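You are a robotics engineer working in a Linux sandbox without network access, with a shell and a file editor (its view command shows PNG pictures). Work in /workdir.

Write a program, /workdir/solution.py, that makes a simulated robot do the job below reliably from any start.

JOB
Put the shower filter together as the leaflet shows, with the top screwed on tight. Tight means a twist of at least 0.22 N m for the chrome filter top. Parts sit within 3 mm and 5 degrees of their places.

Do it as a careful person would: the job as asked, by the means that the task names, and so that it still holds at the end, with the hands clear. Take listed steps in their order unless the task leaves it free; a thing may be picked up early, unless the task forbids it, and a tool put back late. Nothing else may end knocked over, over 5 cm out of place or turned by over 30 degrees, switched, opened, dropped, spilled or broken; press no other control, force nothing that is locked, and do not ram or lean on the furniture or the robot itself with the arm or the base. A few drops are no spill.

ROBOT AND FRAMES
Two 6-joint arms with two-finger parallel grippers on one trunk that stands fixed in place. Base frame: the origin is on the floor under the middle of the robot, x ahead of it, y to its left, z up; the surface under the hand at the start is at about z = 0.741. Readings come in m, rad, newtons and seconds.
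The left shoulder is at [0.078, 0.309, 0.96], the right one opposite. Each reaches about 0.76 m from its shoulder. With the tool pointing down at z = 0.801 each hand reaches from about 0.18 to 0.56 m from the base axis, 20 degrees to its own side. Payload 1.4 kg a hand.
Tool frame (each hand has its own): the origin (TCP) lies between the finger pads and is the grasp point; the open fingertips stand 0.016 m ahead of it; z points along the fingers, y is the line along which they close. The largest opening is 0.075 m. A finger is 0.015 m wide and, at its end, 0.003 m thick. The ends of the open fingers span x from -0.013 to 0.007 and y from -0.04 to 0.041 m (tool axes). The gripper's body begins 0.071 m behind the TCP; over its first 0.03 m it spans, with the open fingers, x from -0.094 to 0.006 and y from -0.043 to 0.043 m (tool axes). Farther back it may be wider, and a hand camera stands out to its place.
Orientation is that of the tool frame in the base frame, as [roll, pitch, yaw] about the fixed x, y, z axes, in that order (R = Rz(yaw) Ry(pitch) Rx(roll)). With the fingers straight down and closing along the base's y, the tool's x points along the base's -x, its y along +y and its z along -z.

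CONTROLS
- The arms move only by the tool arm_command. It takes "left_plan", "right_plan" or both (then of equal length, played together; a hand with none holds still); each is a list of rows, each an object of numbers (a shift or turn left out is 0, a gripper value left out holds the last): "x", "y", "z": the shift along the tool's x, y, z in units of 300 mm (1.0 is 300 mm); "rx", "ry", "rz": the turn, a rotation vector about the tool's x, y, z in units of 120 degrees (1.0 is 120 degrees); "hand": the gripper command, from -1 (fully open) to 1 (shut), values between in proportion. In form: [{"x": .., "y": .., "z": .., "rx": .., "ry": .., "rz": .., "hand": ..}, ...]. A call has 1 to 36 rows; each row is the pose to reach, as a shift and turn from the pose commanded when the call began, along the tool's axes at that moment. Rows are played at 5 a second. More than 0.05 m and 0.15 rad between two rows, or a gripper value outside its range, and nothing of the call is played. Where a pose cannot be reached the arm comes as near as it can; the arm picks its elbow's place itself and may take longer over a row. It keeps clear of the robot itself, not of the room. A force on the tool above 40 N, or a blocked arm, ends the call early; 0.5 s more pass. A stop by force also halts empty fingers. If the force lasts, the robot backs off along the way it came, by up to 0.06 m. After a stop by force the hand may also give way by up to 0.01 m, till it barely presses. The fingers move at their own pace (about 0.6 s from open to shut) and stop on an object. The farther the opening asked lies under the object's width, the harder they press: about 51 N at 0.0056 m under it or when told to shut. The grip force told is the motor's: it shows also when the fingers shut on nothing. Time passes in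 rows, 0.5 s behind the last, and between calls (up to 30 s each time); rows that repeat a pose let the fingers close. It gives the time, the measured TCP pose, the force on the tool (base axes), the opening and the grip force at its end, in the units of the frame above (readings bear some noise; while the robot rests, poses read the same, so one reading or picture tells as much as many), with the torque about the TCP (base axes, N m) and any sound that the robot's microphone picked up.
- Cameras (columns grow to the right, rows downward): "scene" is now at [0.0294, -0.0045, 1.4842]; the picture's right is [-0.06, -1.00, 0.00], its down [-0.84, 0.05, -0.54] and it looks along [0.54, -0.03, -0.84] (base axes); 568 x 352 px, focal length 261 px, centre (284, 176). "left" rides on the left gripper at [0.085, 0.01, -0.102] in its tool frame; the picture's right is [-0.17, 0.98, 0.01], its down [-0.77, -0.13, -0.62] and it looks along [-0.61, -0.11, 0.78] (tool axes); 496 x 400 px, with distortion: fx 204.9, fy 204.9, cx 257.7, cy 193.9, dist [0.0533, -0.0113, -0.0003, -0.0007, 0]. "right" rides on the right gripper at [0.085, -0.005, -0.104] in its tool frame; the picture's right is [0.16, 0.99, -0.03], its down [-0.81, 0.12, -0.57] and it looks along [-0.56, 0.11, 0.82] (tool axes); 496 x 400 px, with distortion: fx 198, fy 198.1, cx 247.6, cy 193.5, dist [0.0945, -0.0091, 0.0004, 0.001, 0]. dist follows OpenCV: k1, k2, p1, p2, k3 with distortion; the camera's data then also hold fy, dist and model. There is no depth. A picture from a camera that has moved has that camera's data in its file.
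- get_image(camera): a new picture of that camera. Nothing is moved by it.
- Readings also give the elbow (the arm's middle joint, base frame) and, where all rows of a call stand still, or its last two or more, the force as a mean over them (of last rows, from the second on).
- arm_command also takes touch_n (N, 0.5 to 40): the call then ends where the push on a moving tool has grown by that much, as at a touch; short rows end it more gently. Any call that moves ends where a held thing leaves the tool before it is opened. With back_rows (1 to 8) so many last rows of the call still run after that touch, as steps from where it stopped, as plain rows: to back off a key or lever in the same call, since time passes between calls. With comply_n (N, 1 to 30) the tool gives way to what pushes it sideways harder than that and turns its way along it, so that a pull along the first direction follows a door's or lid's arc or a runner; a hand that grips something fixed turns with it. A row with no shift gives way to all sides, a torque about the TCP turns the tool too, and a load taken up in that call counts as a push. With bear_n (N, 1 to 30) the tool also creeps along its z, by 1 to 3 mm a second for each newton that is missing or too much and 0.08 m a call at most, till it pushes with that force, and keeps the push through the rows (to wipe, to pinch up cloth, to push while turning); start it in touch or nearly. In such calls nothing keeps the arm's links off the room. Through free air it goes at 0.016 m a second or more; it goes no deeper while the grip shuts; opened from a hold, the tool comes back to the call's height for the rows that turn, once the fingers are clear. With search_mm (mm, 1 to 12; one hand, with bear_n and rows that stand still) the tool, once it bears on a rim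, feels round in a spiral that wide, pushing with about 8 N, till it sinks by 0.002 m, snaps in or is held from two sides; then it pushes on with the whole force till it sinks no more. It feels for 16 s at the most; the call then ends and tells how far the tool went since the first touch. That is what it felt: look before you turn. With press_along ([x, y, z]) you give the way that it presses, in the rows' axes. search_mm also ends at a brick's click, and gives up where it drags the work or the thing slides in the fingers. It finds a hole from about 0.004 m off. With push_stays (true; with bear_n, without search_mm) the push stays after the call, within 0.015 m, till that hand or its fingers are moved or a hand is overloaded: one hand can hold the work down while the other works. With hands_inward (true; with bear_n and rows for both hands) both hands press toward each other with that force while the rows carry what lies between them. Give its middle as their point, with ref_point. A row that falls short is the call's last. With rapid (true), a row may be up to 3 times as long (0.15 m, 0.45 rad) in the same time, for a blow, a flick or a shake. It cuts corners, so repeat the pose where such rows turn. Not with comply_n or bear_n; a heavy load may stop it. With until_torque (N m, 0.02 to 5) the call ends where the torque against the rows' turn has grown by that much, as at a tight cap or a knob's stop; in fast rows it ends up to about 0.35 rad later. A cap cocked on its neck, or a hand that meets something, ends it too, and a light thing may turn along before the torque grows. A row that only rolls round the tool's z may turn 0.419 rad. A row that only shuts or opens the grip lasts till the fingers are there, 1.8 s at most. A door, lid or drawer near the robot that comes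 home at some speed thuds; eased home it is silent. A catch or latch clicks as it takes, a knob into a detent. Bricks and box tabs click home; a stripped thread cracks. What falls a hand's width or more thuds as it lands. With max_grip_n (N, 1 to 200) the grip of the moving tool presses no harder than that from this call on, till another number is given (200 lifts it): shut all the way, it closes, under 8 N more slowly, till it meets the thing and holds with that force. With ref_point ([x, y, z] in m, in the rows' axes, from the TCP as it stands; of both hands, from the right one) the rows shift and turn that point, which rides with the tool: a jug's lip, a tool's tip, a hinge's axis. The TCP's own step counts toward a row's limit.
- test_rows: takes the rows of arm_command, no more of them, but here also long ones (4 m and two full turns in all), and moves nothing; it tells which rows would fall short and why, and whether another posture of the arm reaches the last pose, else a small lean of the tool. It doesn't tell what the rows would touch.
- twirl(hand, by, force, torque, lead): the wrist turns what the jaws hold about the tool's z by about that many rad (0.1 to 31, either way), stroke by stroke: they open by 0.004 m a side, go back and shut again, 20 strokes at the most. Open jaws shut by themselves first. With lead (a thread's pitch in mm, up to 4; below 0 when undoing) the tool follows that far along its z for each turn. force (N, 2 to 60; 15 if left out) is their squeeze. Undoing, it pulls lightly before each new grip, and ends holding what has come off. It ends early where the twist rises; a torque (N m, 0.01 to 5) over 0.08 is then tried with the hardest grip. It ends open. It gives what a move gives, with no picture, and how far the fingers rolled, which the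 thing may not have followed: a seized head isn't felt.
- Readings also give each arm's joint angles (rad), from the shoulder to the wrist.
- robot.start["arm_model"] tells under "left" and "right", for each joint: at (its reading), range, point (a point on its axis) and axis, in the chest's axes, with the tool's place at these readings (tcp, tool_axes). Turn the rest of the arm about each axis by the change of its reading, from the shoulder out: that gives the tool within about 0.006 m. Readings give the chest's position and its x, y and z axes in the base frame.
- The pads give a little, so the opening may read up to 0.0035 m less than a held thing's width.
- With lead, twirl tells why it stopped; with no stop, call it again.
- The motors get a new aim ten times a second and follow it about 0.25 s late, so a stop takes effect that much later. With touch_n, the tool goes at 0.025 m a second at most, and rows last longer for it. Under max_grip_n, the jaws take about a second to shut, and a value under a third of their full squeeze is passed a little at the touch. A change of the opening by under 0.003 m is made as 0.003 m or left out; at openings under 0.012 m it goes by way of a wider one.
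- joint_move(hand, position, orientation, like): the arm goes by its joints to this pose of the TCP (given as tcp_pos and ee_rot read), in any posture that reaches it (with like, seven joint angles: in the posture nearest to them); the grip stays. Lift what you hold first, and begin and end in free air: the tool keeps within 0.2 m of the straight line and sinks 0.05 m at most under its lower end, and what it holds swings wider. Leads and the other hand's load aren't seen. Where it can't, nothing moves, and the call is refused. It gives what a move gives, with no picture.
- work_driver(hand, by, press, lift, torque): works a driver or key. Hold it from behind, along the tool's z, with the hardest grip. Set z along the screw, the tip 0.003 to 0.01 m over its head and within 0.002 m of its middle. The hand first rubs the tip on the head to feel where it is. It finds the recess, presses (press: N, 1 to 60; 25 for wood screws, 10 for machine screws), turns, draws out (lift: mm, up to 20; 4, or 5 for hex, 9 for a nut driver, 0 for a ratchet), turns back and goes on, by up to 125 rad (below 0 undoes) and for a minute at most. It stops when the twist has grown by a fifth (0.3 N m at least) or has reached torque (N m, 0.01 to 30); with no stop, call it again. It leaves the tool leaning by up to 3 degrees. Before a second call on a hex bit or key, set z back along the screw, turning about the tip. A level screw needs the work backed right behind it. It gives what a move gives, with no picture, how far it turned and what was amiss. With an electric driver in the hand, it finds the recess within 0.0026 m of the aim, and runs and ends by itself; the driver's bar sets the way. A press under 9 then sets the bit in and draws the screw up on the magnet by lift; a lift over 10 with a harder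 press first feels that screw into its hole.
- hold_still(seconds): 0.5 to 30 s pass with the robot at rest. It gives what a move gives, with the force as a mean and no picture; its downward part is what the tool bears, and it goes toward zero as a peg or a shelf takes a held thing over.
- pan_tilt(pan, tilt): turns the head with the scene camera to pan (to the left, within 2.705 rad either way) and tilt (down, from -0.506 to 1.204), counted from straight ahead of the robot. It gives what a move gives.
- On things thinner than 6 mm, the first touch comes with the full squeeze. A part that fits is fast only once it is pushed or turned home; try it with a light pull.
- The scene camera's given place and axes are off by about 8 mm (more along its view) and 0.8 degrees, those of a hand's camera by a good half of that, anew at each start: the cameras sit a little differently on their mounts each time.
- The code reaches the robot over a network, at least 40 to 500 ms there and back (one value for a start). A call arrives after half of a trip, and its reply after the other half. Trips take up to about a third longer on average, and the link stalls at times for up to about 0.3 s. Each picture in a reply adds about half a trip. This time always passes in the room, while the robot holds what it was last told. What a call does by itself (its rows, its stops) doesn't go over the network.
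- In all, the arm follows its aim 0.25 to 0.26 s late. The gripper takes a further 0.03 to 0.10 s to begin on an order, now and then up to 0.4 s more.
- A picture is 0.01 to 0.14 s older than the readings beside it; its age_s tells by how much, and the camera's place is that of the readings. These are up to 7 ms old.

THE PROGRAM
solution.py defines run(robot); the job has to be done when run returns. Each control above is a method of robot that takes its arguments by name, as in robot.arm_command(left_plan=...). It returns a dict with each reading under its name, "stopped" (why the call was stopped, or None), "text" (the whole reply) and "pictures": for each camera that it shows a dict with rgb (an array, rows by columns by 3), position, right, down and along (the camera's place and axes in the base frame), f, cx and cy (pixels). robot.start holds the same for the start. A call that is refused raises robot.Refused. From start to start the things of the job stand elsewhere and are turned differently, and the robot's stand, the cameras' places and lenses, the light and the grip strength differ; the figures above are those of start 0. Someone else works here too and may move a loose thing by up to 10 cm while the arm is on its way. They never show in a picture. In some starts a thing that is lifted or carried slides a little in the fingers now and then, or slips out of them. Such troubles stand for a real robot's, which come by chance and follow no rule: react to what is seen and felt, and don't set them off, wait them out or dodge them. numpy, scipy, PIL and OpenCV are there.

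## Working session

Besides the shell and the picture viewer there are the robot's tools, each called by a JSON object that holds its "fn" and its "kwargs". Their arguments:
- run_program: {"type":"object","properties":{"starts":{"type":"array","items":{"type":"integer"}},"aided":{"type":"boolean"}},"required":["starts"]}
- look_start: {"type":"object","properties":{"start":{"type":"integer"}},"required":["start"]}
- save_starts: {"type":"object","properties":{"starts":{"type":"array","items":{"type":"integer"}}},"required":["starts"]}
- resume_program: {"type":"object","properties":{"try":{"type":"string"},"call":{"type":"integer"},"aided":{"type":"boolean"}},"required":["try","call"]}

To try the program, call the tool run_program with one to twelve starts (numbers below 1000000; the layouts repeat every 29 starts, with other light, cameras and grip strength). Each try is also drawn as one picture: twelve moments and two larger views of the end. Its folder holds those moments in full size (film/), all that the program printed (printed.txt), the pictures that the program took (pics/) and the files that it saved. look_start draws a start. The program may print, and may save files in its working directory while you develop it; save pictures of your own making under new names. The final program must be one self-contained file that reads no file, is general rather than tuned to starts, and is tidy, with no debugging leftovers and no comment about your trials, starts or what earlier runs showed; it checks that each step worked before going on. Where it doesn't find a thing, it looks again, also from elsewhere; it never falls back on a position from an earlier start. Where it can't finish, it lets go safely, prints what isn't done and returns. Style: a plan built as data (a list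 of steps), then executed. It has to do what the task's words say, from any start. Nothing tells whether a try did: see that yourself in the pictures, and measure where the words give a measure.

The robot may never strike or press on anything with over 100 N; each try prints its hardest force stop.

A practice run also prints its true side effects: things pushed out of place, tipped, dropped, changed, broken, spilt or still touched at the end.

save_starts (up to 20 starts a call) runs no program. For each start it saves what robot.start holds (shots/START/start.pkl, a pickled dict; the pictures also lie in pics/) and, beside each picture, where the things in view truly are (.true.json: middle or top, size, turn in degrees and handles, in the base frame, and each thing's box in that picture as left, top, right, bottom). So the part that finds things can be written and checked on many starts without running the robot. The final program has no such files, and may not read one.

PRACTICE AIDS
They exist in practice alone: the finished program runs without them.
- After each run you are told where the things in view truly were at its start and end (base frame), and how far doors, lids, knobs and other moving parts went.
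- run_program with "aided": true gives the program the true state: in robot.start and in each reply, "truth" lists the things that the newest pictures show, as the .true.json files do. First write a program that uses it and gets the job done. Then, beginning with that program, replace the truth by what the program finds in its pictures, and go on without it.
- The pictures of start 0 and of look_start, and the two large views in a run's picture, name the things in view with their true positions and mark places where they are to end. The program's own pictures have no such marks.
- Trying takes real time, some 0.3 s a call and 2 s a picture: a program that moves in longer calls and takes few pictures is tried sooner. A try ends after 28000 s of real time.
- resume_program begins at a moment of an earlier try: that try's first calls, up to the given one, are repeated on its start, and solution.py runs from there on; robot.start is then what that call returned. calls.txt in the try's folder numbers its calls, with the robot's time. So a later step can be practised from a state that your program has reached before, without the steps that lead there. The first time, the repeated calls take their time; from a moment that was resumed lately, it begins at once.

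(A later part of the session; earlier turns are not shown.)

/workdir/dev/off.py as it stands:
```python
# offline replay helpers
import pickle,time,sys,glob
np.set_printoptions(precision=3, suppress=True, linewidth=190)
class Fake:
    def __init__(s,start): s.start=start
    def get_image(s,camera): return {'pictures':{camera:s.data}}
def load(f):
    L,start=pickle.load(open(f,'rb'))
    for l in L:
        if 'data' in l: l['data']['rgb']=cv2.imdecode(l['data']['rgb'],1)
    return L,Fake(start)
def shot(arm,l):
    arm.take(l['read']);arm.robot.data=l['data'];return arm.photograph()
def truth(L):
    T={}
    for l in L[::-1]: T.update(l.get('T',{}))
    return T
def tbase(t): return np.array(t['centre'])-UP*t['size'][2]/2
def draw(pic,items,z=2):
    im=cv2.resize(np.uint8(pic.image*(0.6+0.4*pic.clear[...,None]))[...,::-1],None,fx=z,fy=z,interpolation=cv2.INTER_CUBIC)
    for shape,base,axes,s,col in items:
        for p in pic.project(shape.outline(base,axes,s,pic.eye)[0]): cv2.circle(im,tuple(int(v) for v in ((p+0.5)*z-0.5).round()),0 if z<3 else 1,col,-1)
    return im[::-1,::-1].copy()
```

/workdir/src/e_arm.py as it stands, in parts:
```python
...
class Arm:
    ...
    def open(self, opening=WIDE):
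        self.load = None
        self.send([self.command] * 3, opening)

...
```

```bash
cd /workdir && cat src/d_leaflet.py && cat dev/build.sh dev/dbg.py dev/sub.py dev/resume.py dev/rep.sh && ls dev runs | head -150
```

```text
# ---------------------------------------------------------------- the leaflet

# Places on the card, in mm right and up from the washer drawn in panel 2, and inks as shares of the paper's white.
CARD_PAPER = [(178, 88), (38, -144), (138, -144), (-44, 26), (34, 20), (122, 10), (202, 14)]
CARD_MARKS = [((-9, -3), "washer"), ((9, -3), "washer"), ((26, 59), "washer"), ((214, -130), "carbon")]
CARD_PANELS = [[(79, 5), (104, 59)], [(156, 16), (182, 59)], [(235, 19), (260, 59)]]
CARD_INKS = {"washer": (0.2, 0.32, 0.65), "mineral": (0.8, 0.4, 0.2), "cotton": (0.92, 0.92, 0.9),
             "carbon": (0.15, 0.15, 0.15), "paper": (1, 1, 1)}
CARD_LEAN, CARD_WASHER_HEIGHT = 0.52, 0.167


def cartridge_order(picture):
    """The cartridges of panels 3 to 5, or None where the card can't be read in this picture."""
    around = cv2.medianBlur(np.uint8(picture.image), 21)
    red, green, blue = np.moveaxis((picture.image + 10) / (around + 10.0), -1, 0)
    _, _, stats, blobs = cv2.connectedComponentsWithStats(np.uint8((blue > 1.5 * red) & (blue > 1.2 * green)))
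    places = np.array(CARD_PAPER + [place for place, _ in CARD_MARKS] + sum(CARD_PANELS, [])) * MM
    places = np.c_[np.zeros(len(places)), -places[:, 0], places[:, 1]]
    stances = np.array([places @ (turn(yaw * UP) @ turn([0, CARD_LEAN, 0])).T * size + nudge
                        for yaw in np.arange(-0.6, 0.6, 0.025) for size in np.arange(0.88, 1.13, 0.015)
                        for nudge in patch(3 * MM, 3 * MM, UPRIGHT[1], UP)])
    misfit = dict.fromkeys(itertools.permutations(CARTRIDGES), np.inf)
    for blob in blobs[1:][stats[1:, cv2.CC_STAT_AREA] >= 10]:
        ray = picture.axes @ np.r_[(blob - picture.centre) / picture.focal, 1]
        washer = picture.eye + ray * (NOMINAL_TABLE + CARD_WASHER_HEIGHT - picture.eye[2]) / min(ray[2], -0.05)
        colours = sample(picture.image, picture.project(washer + stances))
        colours /= np.median(colours[:, :len(CARD_PAPER)], axis=1, keepdims=True) + 1
        for order in misfit:
            inks = ["paper"] * len(CARD_PAPER) + [ink for _, ink in CARD_MARKS] + list(np.repeat(order, 2))
            wrong = length(colours - [CARD_INKS[ink] for ink in inks]).clip(0, 0.7) ** 2
            misfit[order] = min(misfit[order], wrong.sum(1).min())
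    best, second = sorted(misfit, key=misfit.get)[:2]
    return best if misfit[best] < 0.7 and misfit[second] > misfit[best] + 0.6 else None


cd /workdir; cat src/[a-h]_*.py > dev/core.py; cat dev/core.py dev/dbg.py > solution.py; python3 -m py_compile solution.py


# ================= development only
import time;T0=time.time();LOG=[];TR=open('trace.txt','w');S={}
np.set_printoptions(precision=1, suppress=True, linewidth=200)
def tr(*a): print(' '.join(' '.join(map(str,(S['spy'].n,)+a)).replace('[ ','[').split()).replace('[ ','[').replace(' ]',']'),file=TR,flush=True)
class Spy:
    def __init__(s,robot): s.r=robot;s.last=robot.start;s.T={};s.fresh=set();s.note(robot.start);s.n=0
    def note(s,r):
        if 'truth' in r: s.fresh=set()
        for t in r.get('truth',[]):
            for k in ('foot','washer','mineral','cotton','carbon','shell','top','leaflet','blue cartridge tray','green filter tray'):
                if k in t['name']:
                    o=s.T.get(k);s.T[k]=t;s.fresh.add(k);j=S.get('job')
                    if o and j and k in j.world.spots and any(j.world.spots[k] is x.spot for v in j.world.views for x in v[2].values()) and not(k in j.levels) and (length(np.subtract(o['centre'],t['centre']))>0.008 or abs(o['tilt']-t['tilt'])>8): tr('  MOVED',k,o['centre'],t['centre'],'t',t['tilt'])
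    def __getattr__(s,n):
        a=getattr(s.r,n)
        if n in('start','Refused'): return a
        def f(**k):
            s.n+=1;r=a(**k)
            if n=='get_image':
                s.note(r);d=dict(r['pictures'][k['camera']]);d['rgb']=cv2.imencode('.png',np.asarray(d['rgb']))[1]
                LOG.append(dict(n=s.n,cam=k['camera'],data=d,T=dict(s.T),seen=set(s.fresh),read={k:v for k,v in s.last.items() if k not in('pictures','text','truth','arm_model')}))
            elif 'clock' in r:
                s.last=r
                for l in r['text'].split('\n'):
                    if not l.startswith(('left_','right_','clock','chest','head','left joints','right joints')): tr('  >',l[:220])
            return r
        return f
def wrap(cls,name,after=None,before=None):
    old=getattr(cls,name)
    def new(self,*a,**k):
        if before: before(self,*a,**k)
        r=old(self,*a,**k)
        if after: after(self,r,*a,**k)
        return r
    setattr(cls,name,new)
def pname(part):
    c=[k for k,v in PARTS.items() if v.shape is part.shape]
    return c[0] if c else 'stack'
def on_fit(p,m,part,scale,leads,*a):
    LOG[-1].setdefault('fits',[]).append(dict(name=pname(part),px=p.project(part.shape.outline(m.base,m.axes,scale,p.eye)[0]),merit=m.merit,support=m.support,shown=m.shown,base=m.base,axes=m.axes,eye=p.eye,cam=p.axes,scale=scale,white=p.white))
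wrap(Picture,'best_fit',on_fit)
def fits(only=None): return ' '.join('%s%d'%(f['name'][:3],f['merit']*100) for f in LOG[-1].get('fits',[]) if not only or f['name'] in only)
def rel(w,arm):
    T=S['spy'].T;o=''
    if arm.load:
        b,ax=arm.load.pose(*arm.pose());n=arm.load.name;o=' L%s op%.1f'%(arm.load.base*1000,arm.opening*1000)+(' q%.3f'%arm.load.squash if n=='washer' else '')+' t%.1f'%np.degrees(length(levelling(ax[:,2])))
        if n in T: o+='/T%s'%T[n]['tilt']
        if 'foot' in w.spots:
            e=b-w.spots['foot'].base
            if length(e[:2])<0.03:
                o+=' est %s'%(e*1000)
                if {n,'foot'}<=S['spy'].fresh: o+=' true %s ft%s'%(np.r_[np.subtract(T[n]['centre'],T['foot']['centre'])[:2],T[n]['centre'][2]-T[n]['size'][2]/2-T['foot']['foot_top_z'][0]]*1000,T['foot']['tilt'])
    return o
def on_look(w,r,arm,wanted=()): S.get('quiet') or tr('   look',arm.hand[0],fits(list(wanted)+['stack']*('foot' in wanted)+([arm.load.name,'stack'] if arm.load else [])),'s%.3f'%w.scale,rel(w,arm))
wrap(World,'look',on_look)
wrap(Arm,'reach',lambda a,r,*x,**k:tr('   reach',r*1000,a.trim*1000))
wrap(Arm,'shut',lambda a,r,*x:tr('   shut %.1f'%(a.opening*1000),S['spy'].last[a.hand+'_finger_force']))
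wrap(Arm,'roll',lambda a,r,*x,**k:tr('   q6 %.2f lag %.0f tq %.2f'%(a.joints[5],a.lag()[5]*1000,a.twist()),(a.pose()[0]-x[0])*1000,S['spy'].last[a.hand+'_wrist_force'],'%.1f'%(a.opening*1000)))
wrap(Arm,'rise',lambda a,r,h:tr('   rise',(a.pose()[0]-S['p0'])*1000),lambda a,h:S.update(p0=a.pose()[0]))
for _n in ('pick','stand','align','lower','inspect','stroke','hold_cup','wrench','recover'): wrap(Job,_n,before=lambda j,*a,_n=_n:tr(' ',_n,*[x for x in a if isinstance(x,str)]))
wrap(Job,'thread',lambda j,r,arm:tr('  threaded',r))
wrap(Job,'gap',lambda j,r,arm,level:(S.update(quiet=0),tr('   gap',' '.join('%s%d'%(f['name'][:3],f['merit']*100) for l in LOG[-2:] for f in l.get('fits',[]) if f['name'] in(arm.load.name,'foot','stack')),'see',(j.world.size(level)*UP-r)*1000,rel(j.world,arm))),lambda *a:S.update(quiet=1))
def tsay(*names):
    T=S['spy'].T
    return ' '.join('%s%s t%s y%s'%(n[:3],np.r_[np.subtract(T[n]['centre'],T['foot']['centre'] if n!='foot' else 0)[:2],T[n]['foot_top_z'][0]-(T['foot']['foot_top_z'][0] if n!='foot' else 0)]*1000,T[n]['tilt'],T[n]['yaw']) for n in names if n in T and 'foot' in T)
wrap(Job,'level_seen',lambda j,r,name,e:tr('  level',name,r,'seat',j.seat(name),tsay(name,'foot')))
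wrap(Job,'stroke',lambda j,r:tr('  stroked',r,tsay('top','foot')))
LAGS=[]
def on_send(a,r,poses,*x,**k):
    q=a.joints;Q=[]
    for p in poses[::-1]: q=a.solve(*p,q,free=True)[0];Q.append(q)
    LAGS.append((S['spy'].n,a.hand,np.array(Q[::-1]),a.joints,a.levers(a.joints),a.load and a.load.name))
wrap(Arm,'send',on_send)
_carry=carry_out
def save(job):
    import pickle,copy
    rb=job.robot;job.robot=job.left.robot=job.right.robot=None
    def plain(o,memo={}):
        if isinstance(o,(Job,Arm,World,Spot,Sighting,Load,Part,Shape)):
            if id(o) not in ids: ids[id(o)]=None;ids[id(o)]=(type(o).__name__,plain(vars(o)))
            return ('@',id(o))
        if isinstance(o,dict): return {k:plain(v) for k,v in o.items()}
        if isinstance(o,(list,tuple)): return type(o)(plain(v) for v in o)
        return o
    ids={};root=plain(job);S.setdefault('states',{})[S['spy'].n]=pickle.dumps((root,ids));job.robot=job.left.robot=job.right.robot=rb
def carry_out(job,what,*a):
    tr('STEP',what,'clock %.0f'%S['spy'].last['clock'],'real %.0f'%(time.time()-T0));S['job']=job;save(job);return _carry(job,what,*a)
_init=Setback.__init__
Setback.__init__=lambda s,*a:(_init(s,*a),S.update(quiet=0),tr('  SETBACK',*a,tsay(*[n for n in PARTS if n in a[0]])))[0]
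_run=run
def resumed(robot):
    import pickle,base64,zlib
    root,ids=pickle.loads(zlib.decompress(base64.b64decode(STATE)));made={}
    def build(o):
        if isinstance(o,tuple) and len(o)==2 and isinstance(o[0],str) and o[0]=='@':
            if o[1] not in made:
                c,d=ids[o[1]];made[o[1]]=x=object.__new__(globals()[c]);vars(x).update(build(d))
            return made[o[1]]
        if isinstance(o,dict): return {k:build(v) for k,v in o.items()}
        if isinstance(o,(list,tuple)): return type(o)(build(v) for v in o)
        return o
    job=S['job']=build(root);job.robot=job.left.robot=job.right.robot=robot;robot.n=FROM;exec(PATCH)
    for step in PLAN[FIRST:LAST]:
        if not carry_out(job,*step): print('not done');return
def run(robot):
    import pickle,time
    S['spy']=robot=Spy(robot);t=time.time()
    try: (resumed if 'STATE' in globals() else _run)(robot)
    finally:
        tr('END',tsay(*PARTS),'scale %.3f'%S['job'].world.scale,'true %.3f'%(robot.T['foot']['size'][2]/.104) if 'foot' in robot.T else '','real %.0f cpu %.0f'%(time.time()-t,time.process_time()))
        pickle.dump((LOG,{k:v for k,v in robot.start.items() if k!='pictures'}),open('log.pkl','wb'));pickle.dump(S['states'],open('states.pkl','wb'));pickle.dump(LAGS,open('lags.pkl','wb'));TR.close()
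def sub(f,*pairs):
    import glob
    f=glob.glob(f'/workdir/src/{f}_*.py')[0] if len(f)==1 else f
    s=open(f).read()
    for a,b in zip(pairs[::2],pairs[1::2]):
        assert s.count(a)>=1,a
        s=s.replace(a,b)
    open(f,'w').write(s)
def setdef(f,name,new):
    import glob,re
    f=glob.glob(f'/workdir/src/{f}_*.py')[0];s=open(f).read()
    m=re.search(r'^    def '+name+r'\(.*?(?=^    def |^    # |^\S|\Z)',s,re.S|re.M);old=m.group(0)
    tail=old[len(old.rstrip('\n')):]
    open(f,'w').write(s[:m.start()]+(new.strip('\n')+tail if new else '')+s[m.end():])
# resume.py RUN CALL FIRST [LAST] [PATCH]
import sys,pickle,zlib,base64,os
os.system('sh dev/build.sh');a=sys.argv+['99',''][len(sys.argv)-4:]
s=pickle.load(open(f"runs/{a[1].replace('_','_start')}/states.pkl",'rb'))[int(a[2])]
open('solution.py','a').write(f"STATE={base64.b64encode(zlib.compress(s))!r}\nFROM={a[2]};FIRST={a[3]};LAST={a[4]};PATCH={a[5]!r}\n")
# rep.sh RUN : short report
for d in runs/$1_start*; do echo == $d; grep -E "MOVED|SETB|END|threaded False|  >" $d/trace.txt | sed -E 's/ y-?[0-9.]+//g; s/\. / /g; s/\.\]/]/g' | cut -c1-210 | head -${2:-14}; done
dev:
ba.py
ba2.py
ba3.py
base.py
build.sh
cand.pkl
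core.py
dbg.py
dims.py
e1.py
e2.py
e3.py
fing.py
fing2.py
fing3.py
free_006_start1.pkl
free_006_start6.pkl
lay.py
layplot.py
leaf.py
log.py
look.py
model6.py
mont.py
off.py
p1.py
p2.py
p2lib.py
p3.py
p4.py
p5.py
p6.py
p7.py
p8.py
rep.sh
resume.py
rz.py
s1.py
show.py
sizes.py
sub.py
survey.py
t.py
tcrop.py
tdet.py
tdet2.py
tfp.py
tfp2.py
tg.py
tgap.py
tlag.py
tleaf.py
tm.py
tp.py
ts1.py
ts2.py
ts3.py
ts4.py
tsh.py
tshell.py
tside.py
tst.py
tt.py
tw.py
vis0.py

runs:
002_start1
004_start6
005_start6
006_start1
006_start6
007_start6
008_start6
009_start6
010_start6
011_start6
012_start6
013_start6
014_start6
015_start6
016_start6
017_start6
018_start6
019_start6
020_start6
021_start0
021_start1
021_start10
021_start11
021_start2
021_start3
021_start4
021_start5
021_start6
021_start7
021_start8
021_start9
022_start6
023_start6
023_start7
024_start6
024_start7
025_start6
025_start7
026_start0
026_start1
026_start3
026_start4
027_start0
027_start1
027_start3
027_start4
028_start2
028_start5
028_start8
028_start9
029_start8
030_start8
031_start5
032_start5
033_start5
034_start5
035_start5
036_start5
037_start10
037_start11
037_start12
037_start13
037_start14
037_start15
037_start16
037_start17
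```

```bash
cd /workdir && sh dev/rep.sh 037 2>&1 | cut -c1-220 | head -120; cat dev/show.py; cat dev/tdet.py dev/tfp.py
```

```text
== runs/037_start10
105 SETBACK the mineral slipped out of the fingers min[165 112 6] t0
147 SETBACK a pose is out of reach
150 SETBACK a pose is out of reach
153 SETBACK a pose is out of reach
156 SETBACK a pose is out of reach
160 SETBACK a pose is out of reach
163 SETBACK a pose is out of reach
166 SETBACK a pose is out of reach
169 SETBACK a pose is out of reach
172 SETBACK a pose is out of reach
172 END was[0 0 19] t0 min[0 -1 89] t0 car[230 205 6] t0 cot[132 164 6] t0 foo[328 -1 734] t0 top[148 -316 6] t0 she[218 -257 6] t0 scale 0.934 true 0.952 real 362 cpu 44
== runs/037_start11
51 SETBACK the top is nowhere to be seen top[50 -234 6] t0
73 MOVED foot [0.515, -0.092, 0.798] [0.465, -0.019, 0.798] t 0
73 SETBACK the foot is no longer where it was foo[465 -19 745] t0
368 SETBACK the top slipped out of the fingers top[236 -325 19] t0
398 SETBACK the top is nowhere to be seen top[65 -287 -13] t128
428 SETBACK the top is nowhere to be seen top[65 -287 -13] t128
458 SETBACK the top is nowhere to be seen top[65 -287 -13] t128
488 SETBACK the top is nowhere to be seen top[65 -287 -13] t128
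491 END was[0 0 20] t0 min[0 0 25] t0 car[0 1 69] t0 cot[0 0 47] t0 foo[325 -2 745] t0 top[65 -287 -13] t128 she[0 1 25] t0 scale 1.015 true 1.029 real 1002 cpu 172
== runs/037_start12
148 MOVED carbon [0.459, 0.12, 0.752] [0.474, 0.187, 0.752] t 0
148 SETBACK the carbon is no longer where it was car[139 186 7] t0
152 MOVED carbon [0.474, 0.187, 0.752] [0.481, 0.215, 0.752] t 0
152 SETBACK the carbon is no longer where it was car[146 214 7] t0
244 SETBACK the shell is no longer where it was she[300 -148 7] t0
596 END was[0 -1 20] t0 min[0 -1 66] t0 car[0 -1 45] t0 cot[0 -1 24] t0 foo[339 2 735] t0 top[0 0 86] t0 she[0 -1 24] t0 scale 0.960 true 0.981 real 2210 cpu 79
== runs/037_start13
111 SETBACK the left fingers didn't get the hold they should
126 SETBACK the left fingers didn't get the hold they should
139 SETBACK the left fingers didn't get the hold they should
152 SETBACK the left fingers didn't get the hold they should
165 SETBACK the left fingers didn't get the hold they should
168 END was[-1 1 20] t0 min[233 266 6] t0 car[327 275 6] t0 cot[226 207 6] t0 foo[318 -6 740] t0 top[118 -241 6] t0 she[228 -188 6] t0 scale 1.030 true 1.048 real 370 cpu 34
== runs/037_start14
78 SETBACK the washer slipped out of the fingers was[1 0 109] t1
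101 SETBACK the mineral slipped out of the fingers min[196 286 20] t1
497 END was[0 0 20] t0 min[0 0 25] t0 car[0 0 69] t0 cot[0 0 47] t0 foo[327 4 741] t0 top[0 0 88] t0 she[0 0 25] t0 scale 1.009 true 1.019 real 1690 cpu 64
== runs/037_start15
500 END was[1 0 20] t0 min[1 0 67] t0 car[0 -1 46] t0 cot[0 0 24] t0 foo[324 5 738] t0 top[0 0 86] t0 she[0 -1 24] t0 scale 0.987 true 1.000 real 1760 cpu 68
== runs/037_start16
225 MOVED shell [0.587, -0.164, 0.782] [0.605, -0.26, 0.782] t 0
225 SETBACK the shell is no longer where it was she[282 -265 6] t0
229 SETBACK the shell is no longer where it was she[282 -265 6] t0
241 SETBACK the shell is no longer where it was she[282 -265 6] t0
245 SETBACK the shell is no longer where it was she[282 -265 6] t0
257 SETBACK the shell is no longer where it was she[282 -265 6] t0
260 END was[0 0 19] t0 min[0 0 67] t0 car[1 0 46] t0 cot[0 0 24] t0 foo[323 5 743] t0 top[199 -268 6] t0 she[282 -265 6] t0 scale 0.999 true 1.019 real 593 cpu 68
== runs/037_start17
491 END was[0 0 19] t0 min[0 -1 45] t0 car[0 0 24] t0 cot[0 -1 66] t0 foo[331 -3 742] t0 top[0 0 85] t0 she[0 0 24] t0 scale 0.961 true 0.981 real 1650 cpu 69
# show.py run  n[:name] ...   : pictures with fitted outlines (cropped on name)
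import sys,pickle,cv2,numpy as np,glob
L=None;ims=[];cols=3;sz=500
for a in sys.argv[1:]:
    if a.startswith('c='): cols=int(a[2:]);continue
    if a.startswith('s='): sz=int(a[2:]);continue
    if '_' in a: L={l['n']:l for l in pickle.load(open(glob.glob(f"runs/{a.replace('_','_start')}/log.pkl")[0],'rb'))[0]};continue
    n,_,name=a.partition(':');l=L[min(L,key=lambda k:abs(k-int(n)))];n=str(l["n"]);im=cv2.imdecode(l['data']['rgb'],1)[...,::-1];F=l.get('fits',[])
    c=np.array(im.shape[1::-1])/2;w=im.shape[1]
    if name:
        px=np.vstack([[f for f in F if f['name'].startswith(k)][0]['px'] for k in name.split('+')]);c=(px.max(0)+px.min(0))/2;w=(px.max(0)-px.min(0)).max()*1.35
    k=sz/w*(1 if l['cam']=='scene' else -1);h=sz if name else int(sz*0.81);M=np.array([[k,0,sz/2-k*c[0]],[0,k,h/2-k*c[1]]])
    im=cv2.warpAffine(im,M,(sz,h),flags=cv2.INTER_CUBIC)
    for f in F:
        for q in f['px']@M[:,:2].T+M[:,2]: cv2.circle(im,tuple(int(v) for v in q.round()),int(abs(k)>2),(0,255,0) if f['merit']>0.55 else (0,0,255),-1)
    cv2.putText(im,n,(3,14),0,0.5,(0,0,0),3);cv2.putText(im,n,(3,14),0,0.5,(0,255,255),1);ims.append(im)
H=max(i.shape[0] for i in ims);ims=[cv2.copyMakeBorder(i,0,H-i.shape[0],0,0,0) for i in ims];cols=min(cols,len(ims))
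while len(ims)%cols: ims.append(ims[0]*0)
cv2.imwrite('view/a.png',np.vstack([np.hstack(ims[i:i+cols]) for i in range(0,len(ims),cols)]))
# collect pictures with standing parts and their locally fitted poses -> /tmp/det.pkl
exec(open('dev/core.py').read());exec(open('dev/off.py').read())
out=[]
for r in [r for a in sys.argv[1:] for r in sorted(glob.glob(f'runs/{a}_*'))]:
    L,rb=load(r+'/log.pkl');A={h:Arm(rb,h) for h in('left','right')};k=0
    s=[f['scale'] for l in L for f in l.get('fits',[]) if f['name']!='washer'][-1];T0=truth(L)
    for l in L:
        if l['cam']=='scene': continue
        a=A[l['cam']]
        if a.mount is None: shot(a,l)
        F=l.get('fits')
        if not F or l['read'][l['cam']+'_finger_force']>2: continue
        p=shot(a,l);p.eye,p.axes=F[-1]['eye'],F[-1]['cam']
        if p.eye[0]<0.2: continue
        T={**T0,**l['T']};items={}
        for n,part in PARTS.items():
            if n not in T or T[n]['tilt'] or 'foot' not in T or T[n]['centre'][0]<0.35: continue
            b=tbase(T[n])
            if not p.shows(b): continue
            m=p.search(part.colourless(),s,[b],12*MM,8*MM);items[n]=m
        if items: k+=1;out.append((r[5:].replace('start',''),l['n'],{**l['data'],'rgb':cv2.imencode('.png',l['data']['rgb'])[1]},p.eye,p.axes,p.white,np.packbits(p.clear>0),s,items,T['foot']['foot_top_z'][0]))
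pickle.dump([(*o[:8],{n:(m.base,m.axes,m.shown) for n,m in o[8].items()},o[9]) for o in out],open('/tmp/det.pkl','wb'));print(len(out))
exec(open('dev/tdet2.py').read())
name=sys.argv[1];exec(sys.argv[2] if len(sys.argv)>2 else '');part=PARTS[name];TP=[];FP=[]
for i,(r,n,p,s,items,table) in enumerate(pics()):
    if name not in items: continue
    for k,(b,ax,sh) in items.items():
        if k==name:
            if sh>0.6 and length(b-p.eye)<0.36: m=p.search(part,s,[b],3*MM,0);TP.append((m.merit,p.likeness(part,m.base,m.axes,s,np.zeros((1,3)))[0],r,n))
        p.hide(PARTS[k].shape.outline(b,ax,s,p.eye)[0])
    if i%2==0:
        m=p.search(part,s,[t for t in TILES+(table+TRAY_FLOOR)*UP if p.shows(t) and length(t[:2]-[.325,0])>.07],TILE/2,0.008);FP.append((m.merit,p.likeness(part,m.base,m.axes,s,np.zeros((1,3)))[0],r,n))
f=lambda v:' '.join('%s:%d(%d,c%d)'%(x[2],x[3],x[0]*100,x[1]*100) for x in v)
print('true',len(TP),np.percentile([x[0] for x in TP],[5,10,25,50]),f(sorted(TP)[:8]));print('false',len(FP),np.percentile([x[0] for x in FP],[50,75,90,95]),f(sorted(FP)[::-1][:6]))
```

```bash
cd /workdir && grep -l "slipped" runs/0[23]*/trace.txt | while read f; do echo == $f; grep -B7 -A3 "slipped" $f | cut -c1-170; done | head -90; cat dev/off.py dev/tdet2.py dev/tp.py
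```

```text
== runs/028_start2/trace.txt
448 reach [-3.3 -0. -0.] [1.1 -2.1 -0.1]
449 look r top99 s0.947
451 reach [-3.9 0.5 -4.] [-2.2 -1.7 -3.5]
452 reach [0.3 0.8 -0.2] [-2. -1. -3.6]
453 look r top106 s0.947
455 shut 55.8 26.4
456 > stopped in row 6 (right hand): the held thing left the tool; the commanded pose is now the measured one
456 SETBACK the top slipped out of the fingers top[64. -280. 6.] t0 y121.0
456 recover
458 inspect foot
460 look r sta83 s0.947
== runs/037_start10/trace.txt
96 reach [-1.2 -0. -0.7] [0.3 -2.7 -3.6]
97 look l min105 s0.936
99 reach [-3.8 1.9 -4.6] [-2.9 -1. -7.5]
100 reach [-1.1 0.8 -0.4] [-3.9 -0.3 -7.9]
101 look l min99 s0.936
104 shut 41.4 15.0
105 > stopped in row 7 (left hand): the held thing left the tool; the commanded pose is now the measured one
105 SETBACK the mineral slipped out of the fingers min[165. 112. 6.] t0 y-119.0
105 recover
107 inspect foot
109 look l sta79 s0.935
== runs/037_start11/trace.txt
361 reach [-1.1 0.3 -0.7] [-3.4 -2. -9.1]
362 look r top97 s1.016
365 shut 60.0 22.4
366 rise [-2.5 -0.6 14.5]
367 look r top88 s1.016 L[3.6 0.5 19.3] op60.0 t0.3/T0
368 > heard: thud
368 > stopped in row 10 (right hand): the held thing left the tool; the commanded pose is now the measured one
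368 SETBACK the top slipped out of the fingers top[236. -325. 19.] t0 y-142.0
368 recover
370 inspect foot
372 look r sta86 s1.016
== runs/037_start14/trace.txt
64 look r was84 was84 s1.009 L[-0.4 0.5 10.7] op52.0 q0.973 t0.8/T0
66 align
68 gap was84 was85 foo108 foo84 was49 see [1.3 2.1 124.4] L[-0.3 0.5 10.8] op51.7 q0.973 t0.2/T2 est [0.9 1.6 126.1] true [1. 3. 124.5] ft0
71 gap was84 was84 foo117 foo89 was50 see [-1.5 3.8 113.8] L[-0.3 0.5 10.9] op51.7 q0.973 t0.5/T1 est [-0.6 2.8 115.1] true [-2. 4. 113.5] ft0
74 gap was87 was87 foo117 foo91 was53 see [0.1 0.9 109.8] L[-0.3 0.5 10.9] op51.7 q0.973 t0.7/T1 est [0.7 0.7 110.9] true [0. 1. 109.5] ft0
77 gap was90 foo110 foo91 was52 see [1.1 -0.5 110.1] L[-0.4 0.5 10.9] op51.7 q0.973 t0.6/T1 est [1.5 -0.5 110.7] true [1. 0. 109.5] ft0
78 > stopped in row 8 (right hand): the held thing left the tool; the commanded pose is now the measured one
78 SETBACK the washer slipped out of the fingers was[1. 0. 109.] t1 y-79.0
78 recover
80 inspect foot
83 look r sta126 s1.006
--
93 reach [-2.7 -0.6 -4.] [3.1 -6.5 -3.4]
94 reach [-0.8 -0.2 -0.3] [2.4 -6.7 -3.6]
95 look l min93 s1.006
98 shut 43.9 15.4
99 rise [-5.6 4. 15.3]
100 look l min95 s1.006 L[4.2 0.6 22.4] op43.9 t0.6/T1
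101 > stopped in row 5 (left hand): the held thing left the tool; the commanded pose is now the measured one
101 SETBACK the mineral slipped out of the fingers min[196. 286. 20.] t1 y-157.0
101 recover
103 inspect foot
105 look l sta75 s1.006
# offline replay helpers
import pickle,time,sys,glob
np.set_printoptions(precision=3, suppress=True, linewidth=190)
class Fake:
    def __init__(s,start): s.start=start
    def get_image(s,camera): return {'pictures':{camera:s.data}}
def load(f):
    L,start=pickle.load(open(f,'rb'))
    for l in L:
        if 'data' in l: l['data']['rgb']=cv2.imdecode(l['data']['rgb'],1)
    return L,Fake(start)
def shot(arm,l):
    arm.take(l['read']);arm.robot.data=l['data'];return arm.photograph()
def truth(L):
    T={}
    for l in L[::-1]: T.update(l.get('T',{}))
    return T
def tbase(t): return np.array(t['centre'])-UP*t['size'][2]/2
def draw(pic,items,z=2):
    im=cv2.resize(np.uint8(pic.image*(0.6+0.4*pic.clear[...,None]))[...,::-1],None,fx=z,fy=z,interpolation=cv2.INTER_CUBIC)
    for shape,base,axes,s,col in items:
        for p in pic.project(shape.outline(base,axes,s,pic.eye)[0]): cv2.circle(im,tuple(int(v) for v in ((p+0.5)*z-0.5).round()),0 if z<3 else 1,col,-1)
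    return im[::-1,::-1].copy()
exec(open('dev/core.py').read());exec(open('dev/off.py').read());np.set_printoptions(precision=2)
import collections
def pics():
    for r,n,d,eye,axes,white,clear,s,items,table in pickle.load(open('/tmp/det.pkl','rb')):
        p=Picture({**d,'rgb':cv2.imdecode(d['rgb'],1)});p.eye,p.axes,p.white=eye,axes,white;p.clear=np.unpackbits(clear).reshape(p.clear.shape).astype(np.float32)
        yield r,n,p,s,items,table
if __name__=='__main__' and sys.argv[0].endswith('tdet2.py'):
  D=collections.defaultdict(list)
  for r,n,p,s,items,table in pics():
    for name,(b,ax,shown) in items.items():
        if shown>0.9 and length(b-p.eye)<0.36:
            part=PARTS[name];D[name].append((p.merit(part.colourless(),b,ax,s)[0],p.likeness(part,b,ax,s,np.zeros((1,3)))[0],r,n))
  for name,v in D.items():
    a=np.array([x[:2] for x in v]);q=[2,10,25,50,90];print(name,len(v),'edge',np.percentile(a[:,0],q),'col',np.percentile(a[:,1],q),'both',np.percentile(a.prod(1),q))
    print('   ',' '.join('%s:%d(%d,%d)'%(x[2],x[3],x[0]*100,x[1]*100) for x in sorted(v,key=lambda x:x[0]*x[1])[:9]))
# tp.py run first last : measured and commanded TCP
exec(open('dev/core.py').read());exec(open('dev/off.py').read());np.set_printoptions(precision=1)
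r='runs/'+sys.argv[1].replace('_','_start');rb=Fake(pickle.load(open('runs/028_start8/log.pkl','rb'))[1]);A={h:Arm(rb,h) for h in('left','right')}
for n,h,Q,q,lev,ld in pickle.load(open(r+'/lags.pkl','rb')):
    if int(sys.argv[2])<=n<=int(sys.argv[3]):
        a=A[h];p,R=a.chain(q)[:2];c,Rc=a.chain(Q[-1])[:2];print(n,h[0],len(Q),'at',p*1000,'cmd',(c-p)*1000,'z',R[:2,2]*57.3,'lag',((Q[-1]-q)*1000).round().astype(int),'q6 %.2f'%q[5])
```

```bash
cd /workdir && cat dev/tst.py; python3 dev/tst.py 037 | cut -c1-260; grep -A40 "wrench" runs/037_start12/trace.txt | grep -E "q6|wrench|shut" | awk '{printf "%s %s %s %s|", $1,$2,$3,$7}' | cut -c1-2500
```

```text
# strokes summary
import sys,glob,re,numpy as np
for a in sys.argv[1:]:
  for f in sorted(glob.glob(f'runs/{a}_*/trace.txt')):
    s=open(f).read()
    if 'stroked' not in s: continue
    print(f[5:-10],'levels',' '.join('%s(%s)'%(m[0],m[1].split()[-1]) for m in re.findall(r'level top (\S+) seat \S+ ?(?:top\[(.*?)\])?',s) if m[1]) or re.findall(r'level top (\S+)',s),re.findall(r'scale \S+',s)[-1:])
    out=[]
    for blk in re.findall(r' stroke\n(.*?)stroked (\S+)',s,re.S):
        R=re.findall(r'q6 \S+ lag (\S+) tq (\S+) \[(.*?)\]',blk[0]);d=np.array([[0,0]]+[r[2].split()[:2] for r in R],float);st=np.hypot(*np.diff(d,axis=0).T)
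        out.append('%d:tq%d l%d d%.0f s%.1f'%(len(R),100*max(float(r[1]) for r in R),max(int(r[0]) for r in R),np.hypot(*d.T).max(),st.max()))
    print('  ',' | '.join(out));print('   last',[(r[0],r[1],round(float(x),1)) for r,x in zip(R,st)][-4:],'wrench',' '.join(re.findall(r'tq (\S+)',s[s.find('wrench'):])[-9:]))
037_start12 levels 91.0(89.) 88.0(87.) 87.5(86.) ['scale 0.960']
   8:tq9 l26 d5 s1.3 | 8:tq8 l25 d3 s1.1 | 7:tq10 l28 d10 s3.3
   last [('24', '0.04', 2.9), ('16', '0.10', 2.2), ('13', '0.07', 2.2), ('9', '0.07', 3.3)] wrench 0.37 0.48 0.42 0.47 0.46 0.45 0.55 0.53 -0.09
037_start14 levels 92.0(92.) 86.0(88.) 86.0(88.) ['scale 1.009']
   8:tq11 l19 d3 s3.3 | 8:tq11 l18 d3 s2.8 | 8:tq11 l19 d3 s3.5 | 8:tq10 l17 d3 s2.6 | 8:tq10 l21 d4 s2.5 | 8:tq32 l38 d7 s3.3 | 2:tq22 l33 d11 s5.7
   last [('33', '0.21', 5.1), ('31', '0.22', 5.7)] wrench 0.41 0.44 0.48 0.58 0.63 0.11
037_start15 levels 92.5(92.) 86.0(86.) 86.0(86.) ['scale 0.987']
   8:tq9 l20 d6 s1.9 | 8:tq13 l18 d7 s1.8 | 8:tq12 l21 d8 s2.1 | 8:tq12 l20 d7 s1.7 | 8:tq11 l22 d6 s1.9 | 8:tq11 l22 d7 s1.9 | 8:tq10 l22 d7 s2.4 | 8:tq28 l35 d9 s3.8
   last [('14', '0.12', 0.9), ('17', '0.08', 1.7), ('35', '0.26', 2.5), ('31', '0.29', 3.8)] wrench 0.51 0.43 0.46 0.53 0.52 0.05
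037_start17 levels 90.5(89.) 86.5(85.) 86.5(85.) ['scale 0.961']
   8:tq9 l17 d3 s1.6 | 8:tq10 l22 d4 s1.4 | 8:tq11 l20 d5 s1.5 | 8:tq9 l22 d5 s1.6 | 8:tq10 l18 d4 s1.3 | 6:tq23 l36 d11 s4.7
   last [('31', '0.15', 2.3), ('32', '0.23', 3.0), ('34', '0.23', 1.9), ('36', '0.20', 4.7)] wrench 0.33 0.47 0.40 0.36 0.50 0.51 0.64 0.03
451 wrench  |452 q6 -1.40 0.09|453 q6 -1.31 0.06|454 q6 -1.23 0.08|455 q6 -1.15 0.05|456 q6 -1.06 0.04|457 q6 -0.98 0.05|458 q6 -0.89 0.11|459 q6 -0.82 0.05|460 q6 -0.74 0.09|461 q6 -0.66 0.07|462 q6 -0.58 0.10|463 q6 -0.51 0.05|464 q6 -0.42 0.02|465 q6 -0.34 0.05|466 q6 -0.26 0.04|467 q6 -0.17 0.03|468 q6 -0.09 0.08|469 q6 -0.02 0.08|470 q6 0.06 0.08|471 q6 0.13 0.05|472 q6 0.21 0.12|473 q6 0.28 0.10|474 q6 0.35 0.03|475 q6 0.43 0.11|476 q6 0.51 0.09|477 q6 0.55 0.13|478 q6 0.66 0.02|479 q6 0.74 -0.01|480 q6 0.83 0.09|481 q6 0.91 0.03|482 q6 1.00 0.03|483 q6 1.08 0.10|484 q6 1.13 0.43|485 q6 1.20 0.06|486 q6 1.28 0.04|487 q6 1.37 0.03|488 q6 1.46 0.09|489 q6 1.54 0.12|490 q6 1.62 0.07|491 q6 1.72 0.04|507 wrench  |508 q6 -1.11 0.05|509 q6 -1.03 0.03|510 q6 -0.93 0.03|511 q6 -0.85 0.02|512 q6 -0.76 0.03|513 q6 -0.68 0.04|514 q6 -0.59 0.04|515 q6 -0.51 0.05|516 q6 -0.43 0.03|517 q6 -0.34 0.04|518 q6 -0.27 0.09|519 q6 -0.19 0.05|520 q6 -0.11 0.08|521 q6 -0.03 0.05|522 q6 0.05 0.01|523 q6 0.14 0.03|524 q6 0.22 0.05|525 q6 0.27 0.24|526 q6 0.33 0.22|527 q6 0.40 0.11|528 q6 0.47 0.13|529 q6 0.54 0.07|530 q6 0.62 0.05|531 q6 0.71 0.01|532 q6 0.80 0.07|533 q6 0.88 0.03|534 q6 0.96 0.02|535 q6 1.05 0.12|536 q6 1.12 0.08|537 q6 1.21 0.06|538 q6 1.29 0.02|539 q6 1.38 0.05|540 q6 1.47 0.07|541 q6 1.57 0.03|542 q6 1.66 0.08|543 q6 1.74 0.08|544 q6 1.84 0.08|549 q6 -0.90 -0.10|559 wrench  |560 q6 -0.84 0.07|561 q6 -0.76 0.05|562 q6 -0.67 0.05|563 q6 -0.59 0.07|564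 q6 -0.51 0.05|565 q6 -0.43 0.07|566 q6 -0.35 0.03|567 q6 -0.28 0.07|568 q6 -0.19 0.11|569 q6 -0.12 0.02|570 q6 -0.03 0.06|571 q6 0.04 0.03|572 q6 0.09 0.37|573 q6 0.12 0.48|574 q6 0.13 0.42|575 q6 0.16 0.47|576 q6 0.18 0.46|577 q6 0.20 0.45|578 q6 0.21 0.55|579 q6 0.22 0.53|585 q6 0.04 -0.09|
```

```bash
cd /workdir && cat > dev/tslide.py <<'E'
# changes of the load's seat within a carry
import sys,glob,re,numpy as np
for a in sys.argv[1:]:
  for f in sorted(glob.glob(f'runs/{a}_*/trace.txt')):
    for m in re.finditer(r'(\d+) pick (\w+)\n(.*?)(?=inspect|\Z)',open(f).read(),re.S):
        L=np.array([x.split() for x in re.findall(r' L\[(.*?)\]',m[3])],float);T=[int(x) for x in re.findall(r'/T(\d+)',m[3])]
        if len(L) and (np.ptp(L,axis=0).max()>2.5 or max(T+[0])>6): print(f[5:-10],m[1],m[2],L[0],L[-1],np.ptp(L,axis=0).round(1),'tilt',T[:8])
E
python3 dev/tslide.py 026 027 028 037; python3 dev/show.py c=3 s=420 037_11 360:top 362:top 367:top
```

```text
026_start0 52 washer [ 1.   0.5 12.1] [1.5 0.8 2.9] [1.8 0.4 9.3] tilt [0, 1, 1, 1, 19, 3, 3, 3]
026_start1 47 washer [-0.3  0.6 13. ] [-0.8  0.7 10.1] [2.5 0.2 8.5] tilt [0, 1, 1, 1, 1, 1, 20, 5]
026_start4 51 washer [ 0.1  0.6 12.6] [ 4.8  0.9 18.5] [ 9.5  0.4 11.2] tilt [0, 1, 1, 1, 1, 1, 18, 2]
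027_start4 123 cotton [ 3.5  0.4 23.3] [ 5.   0.2 31.9] [1.5 0.2 8.8] tilt [0, 3, 2, 1, 1, 1, 1]
028_start2 138 mineral [ 4.5  0.7 22.2] [ 3.8  0.9 26.3] [0.9 0.2 4.3] tilt [0, 1, 0, 0, 0, 0, 0, 0]
028_start2 222 shell [ 7.9  0.6 31.8] [11.2  0.2 29.6] [19.1  0.9 14.8] tilt [0, 0, 1, 1, 1, 1, 1, 1]
028_start2 460 top [ 3.8  0.5 20. ] [ 5.2  0.3 23.9] [1.4 0.2 4. ] tilt [0, 1, 1, 1, 1]
037_start11 296 shell [ 6.   0.7 32.1] [ 8.9  0.2 34.7] [3.  0.5 2.7] tilt [1, 1, 1, 1, 1, 1, 1, 1]
037_start12 248 shell [14.4  0.7 33.1] [17.4  0.5 32.3] [3.2 0.3 0.9] tilt [1, 1, 2, 2, 2, 2, 1, 1]
037_start12 311 top [ 1.8  0.7 18.8] [ 2.5  0.4 22.7] [0.9 0.3 3.9] tilt [1, 6, 1, 1, 1, 1, 1, 1]
037_start17 240 shell [ 8.3  0.5 32.8] [10.7  0.4 28.7] [2.4 0.2 4.1] tilt [0, 1, 1, 4, 1, 1]
```

View /workdir/view/a.png

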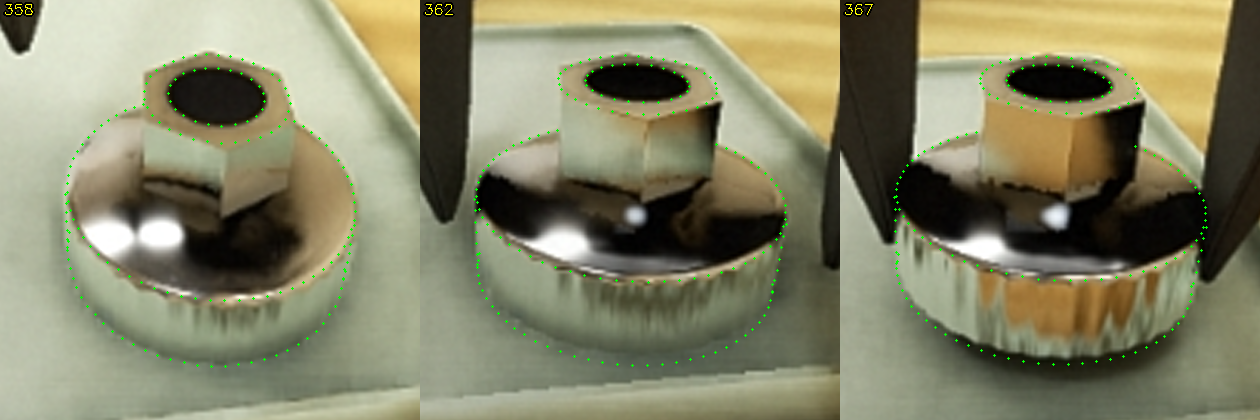

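```bash
cd /workdir && export OMP_NUM_THREADS=1 OPENBLAS_NUM_THREADS=1; ls -la /tmp/det.pkl; cat > /tmp/t1.py <<'E'
import pickle,numpy as np,collections
np.set_printoptions(precision=1,suppress=True)
D=collections.defaultdict(list)
for r,n,d,eye,axes,white,clear,s,items,table in pickle.load(open('/tmp/det.pkl','rb')):
    for k,(b,ax,sh) in items.items():
        ray=b-eye
        if sh>0.8 and eye[2]-table>0.2: D[k].append((np.degrees(np.arccos(ax[2,2])),(b[2]-table)*1000,-100*ray[2]/np.linalg.norm(ray),n))
for k,v in D.items():
    v=np.array(v);print(k,len(v),'tilt',np.percentile(v[:,0],[50,90,97,100]),'z',np.percentile(v[:,1],[0,3,50,97,100]),'steep',np.percentile(v[:,2],[0,3,50]))
E
python3 /tmp/t1.py; grep -n "" runs/037_start16/trace.txt | sed -n '/pick shell/,$p' | cut -c1-150 | head -60
```

```text
-rw-r--r-- 1 agent agent 153123922 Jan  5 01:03 /tmp/det.pkl
washer 93 tilt [1.3 3.5 6.3 9.1] z [ 6.2 10.8 19.  27.4 31.9] steep [46.2 48.3 76. ]
mineral 92 tilt [0.8 1.7 2.  3.3] z [-2.5 -0.2  6.4 16.5 22.8] steep [42.6 46.2 71.8]
carbon 80 tilt [0.7 1.8 2.  3.6] z [-6.2 -1.8  6.9 16.9 20.4] steep [43.7 51.8 71.3]
cotton 89 tilt [1.4 2.7 4.1 6.2] z [-3.5  2.7 11.2 20.7 27.3] steep [45.6 48.6 70.2]
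foot 113 tilt [1.2 3.6 4.1 7.1] z [-18.7 -12.2  -0.5  13.6  24.7] steep [52.7 57.4 79.2]
shell 74 tilt [1.  2.4 3.1 6.8] z [-17.6  -9.6   2.8  13.8  17.1] steep [46.  48.1 70.2]
top 77 tilt [0.9 2.1 3.1 3.7] z [-5.5 -0.2  6.9 16.  19.8] steep [45.5 47.4 74.5]
141:222 pick shell
142:225 MOVED shell [0.587, -0.164, 0.782] [0.605, -0.26, 0.782] t 0
143:225 look r she6 she91 s0.998
144:225 SETBACK the shell is no longer where it was she[282. -265. 6.] t0 y-54.0
145:225 recover
146:227 pick shell
147:229 look r she49 she45 s0.998
148:229 SETBACK the shell is no longer where it was she[282. -265. 6.] t0 y-54.0
149:229 recover
150:231 inspect foot
151:233 look r sta93 s0.998
152:233 level shell None seat 24.8 she[282. -265. 6.] t0 y-54.0 foo[323. 5. 743.] t0 y-21.0
153:233 pick shell
154:235 look r she31 s0.998
155:237 look r she57 s0.998
156:239 look r she94 s0.999
157:241 look r she54 she75 s0.999
158:241 SETBACK the shell is no longer where it was she[282. -265. 6.] t0 y-54.0
159:241 recover
160:243 pick shell
161:245 look r she44 she42 s0.999
162:245 SETBACK the shell is no longer where it was she[282. -265. 6.] t0 y-54.0
163:245 recover
164:247 inspect foot
165:249 look r sta93 s0.999
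166:249 level shell None seat 24.8 she[282. -265. 6.] t0 y-54.0 foo[323. 5. 743.] t0 y-21.0
167:249 pick shell
168:251 look r she28 s0.999
169:253 look r she60 s0.999
170:255 look r she89 s0.999
171:257 look r she24 she75 s0.999
172:257 SETBACK the shell is no longer where it was she[282. -265. 6.] t0 y-54.0
173:257 STEP let go clock 538 real 588
174:257 recover
175:259 STEP take the hands away clock 544 real 591
176:260 END was[0. 0. 19.] t0 y145.0 min[0. 0. 67.] t0 y59.0 car[1. 0. 46.] t0 y175.0 cot[0. 0. 24.] t0 y-45.0 foo[323. 5. 743.] t0 y-21.0 top[199. -2
```

```bash
cd /workdir && grep -n -A6 "hold_cup" runs/037_start15/trace.txt | cut -c1-100; grep -m3 -A3 "inspect foot" runs/037_start15/trace.txt | cut -c1-80;  grep -m2 " gap" runs/037_start15/trace.txt | cut -c1-30; N=$(grep "hold_cup" runs/037_start15/trace.txt | cut -d' ' -f1); G=$(grep -m1 " gap" runs/037_start15/trace.txt | cut -d' ' -f1); python3 dev/show.py c=3 s=440 037_15 $((N+4)):sta $G:foo 037_11 378
```

```text
333:467 hold_cup
334-468 reach [-1.5 0.8 -0.7] [-1.2 0.7 -4.6]
335-470 reach [-0.4 -1.1 0.4] [-1.6 -0.2 -4.2]
336-472 reach [3.9 -3.1 3.3] [1.8 -2.9 -1.4]
337-475 reach [-1.1 1.3 -0.7] [-1. 0.7 -3.2]
338-478 shut 60.1 51.7
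339-478 wrench
45 inspect foot
47 look r foo109 s0.987
47 STEP put in the washer clock 96 real 140
47 pick washer
--
89 inspect foot
92 look r sta127 s0.983
92 level washer 19.5 seat 20.0 was[0. 0. 20.] t0 y-76.0 foo[318. 4. 738.] t0 y10
92 STEP put on the first cartridge clock 157 real 211
--
135 inspect foot
138 look l sta124 s0.978
138 level cotton 25.3 seat 24.8 cot[0. 0. 24.] t0 y84.0 foo[319. 3. 738.] t0 y10
138 STEP put on the second cartridge clock 225 real 296
67 gap was82 was82 foo104 foo8
70 gap was83 was83 foo107 foo1
```

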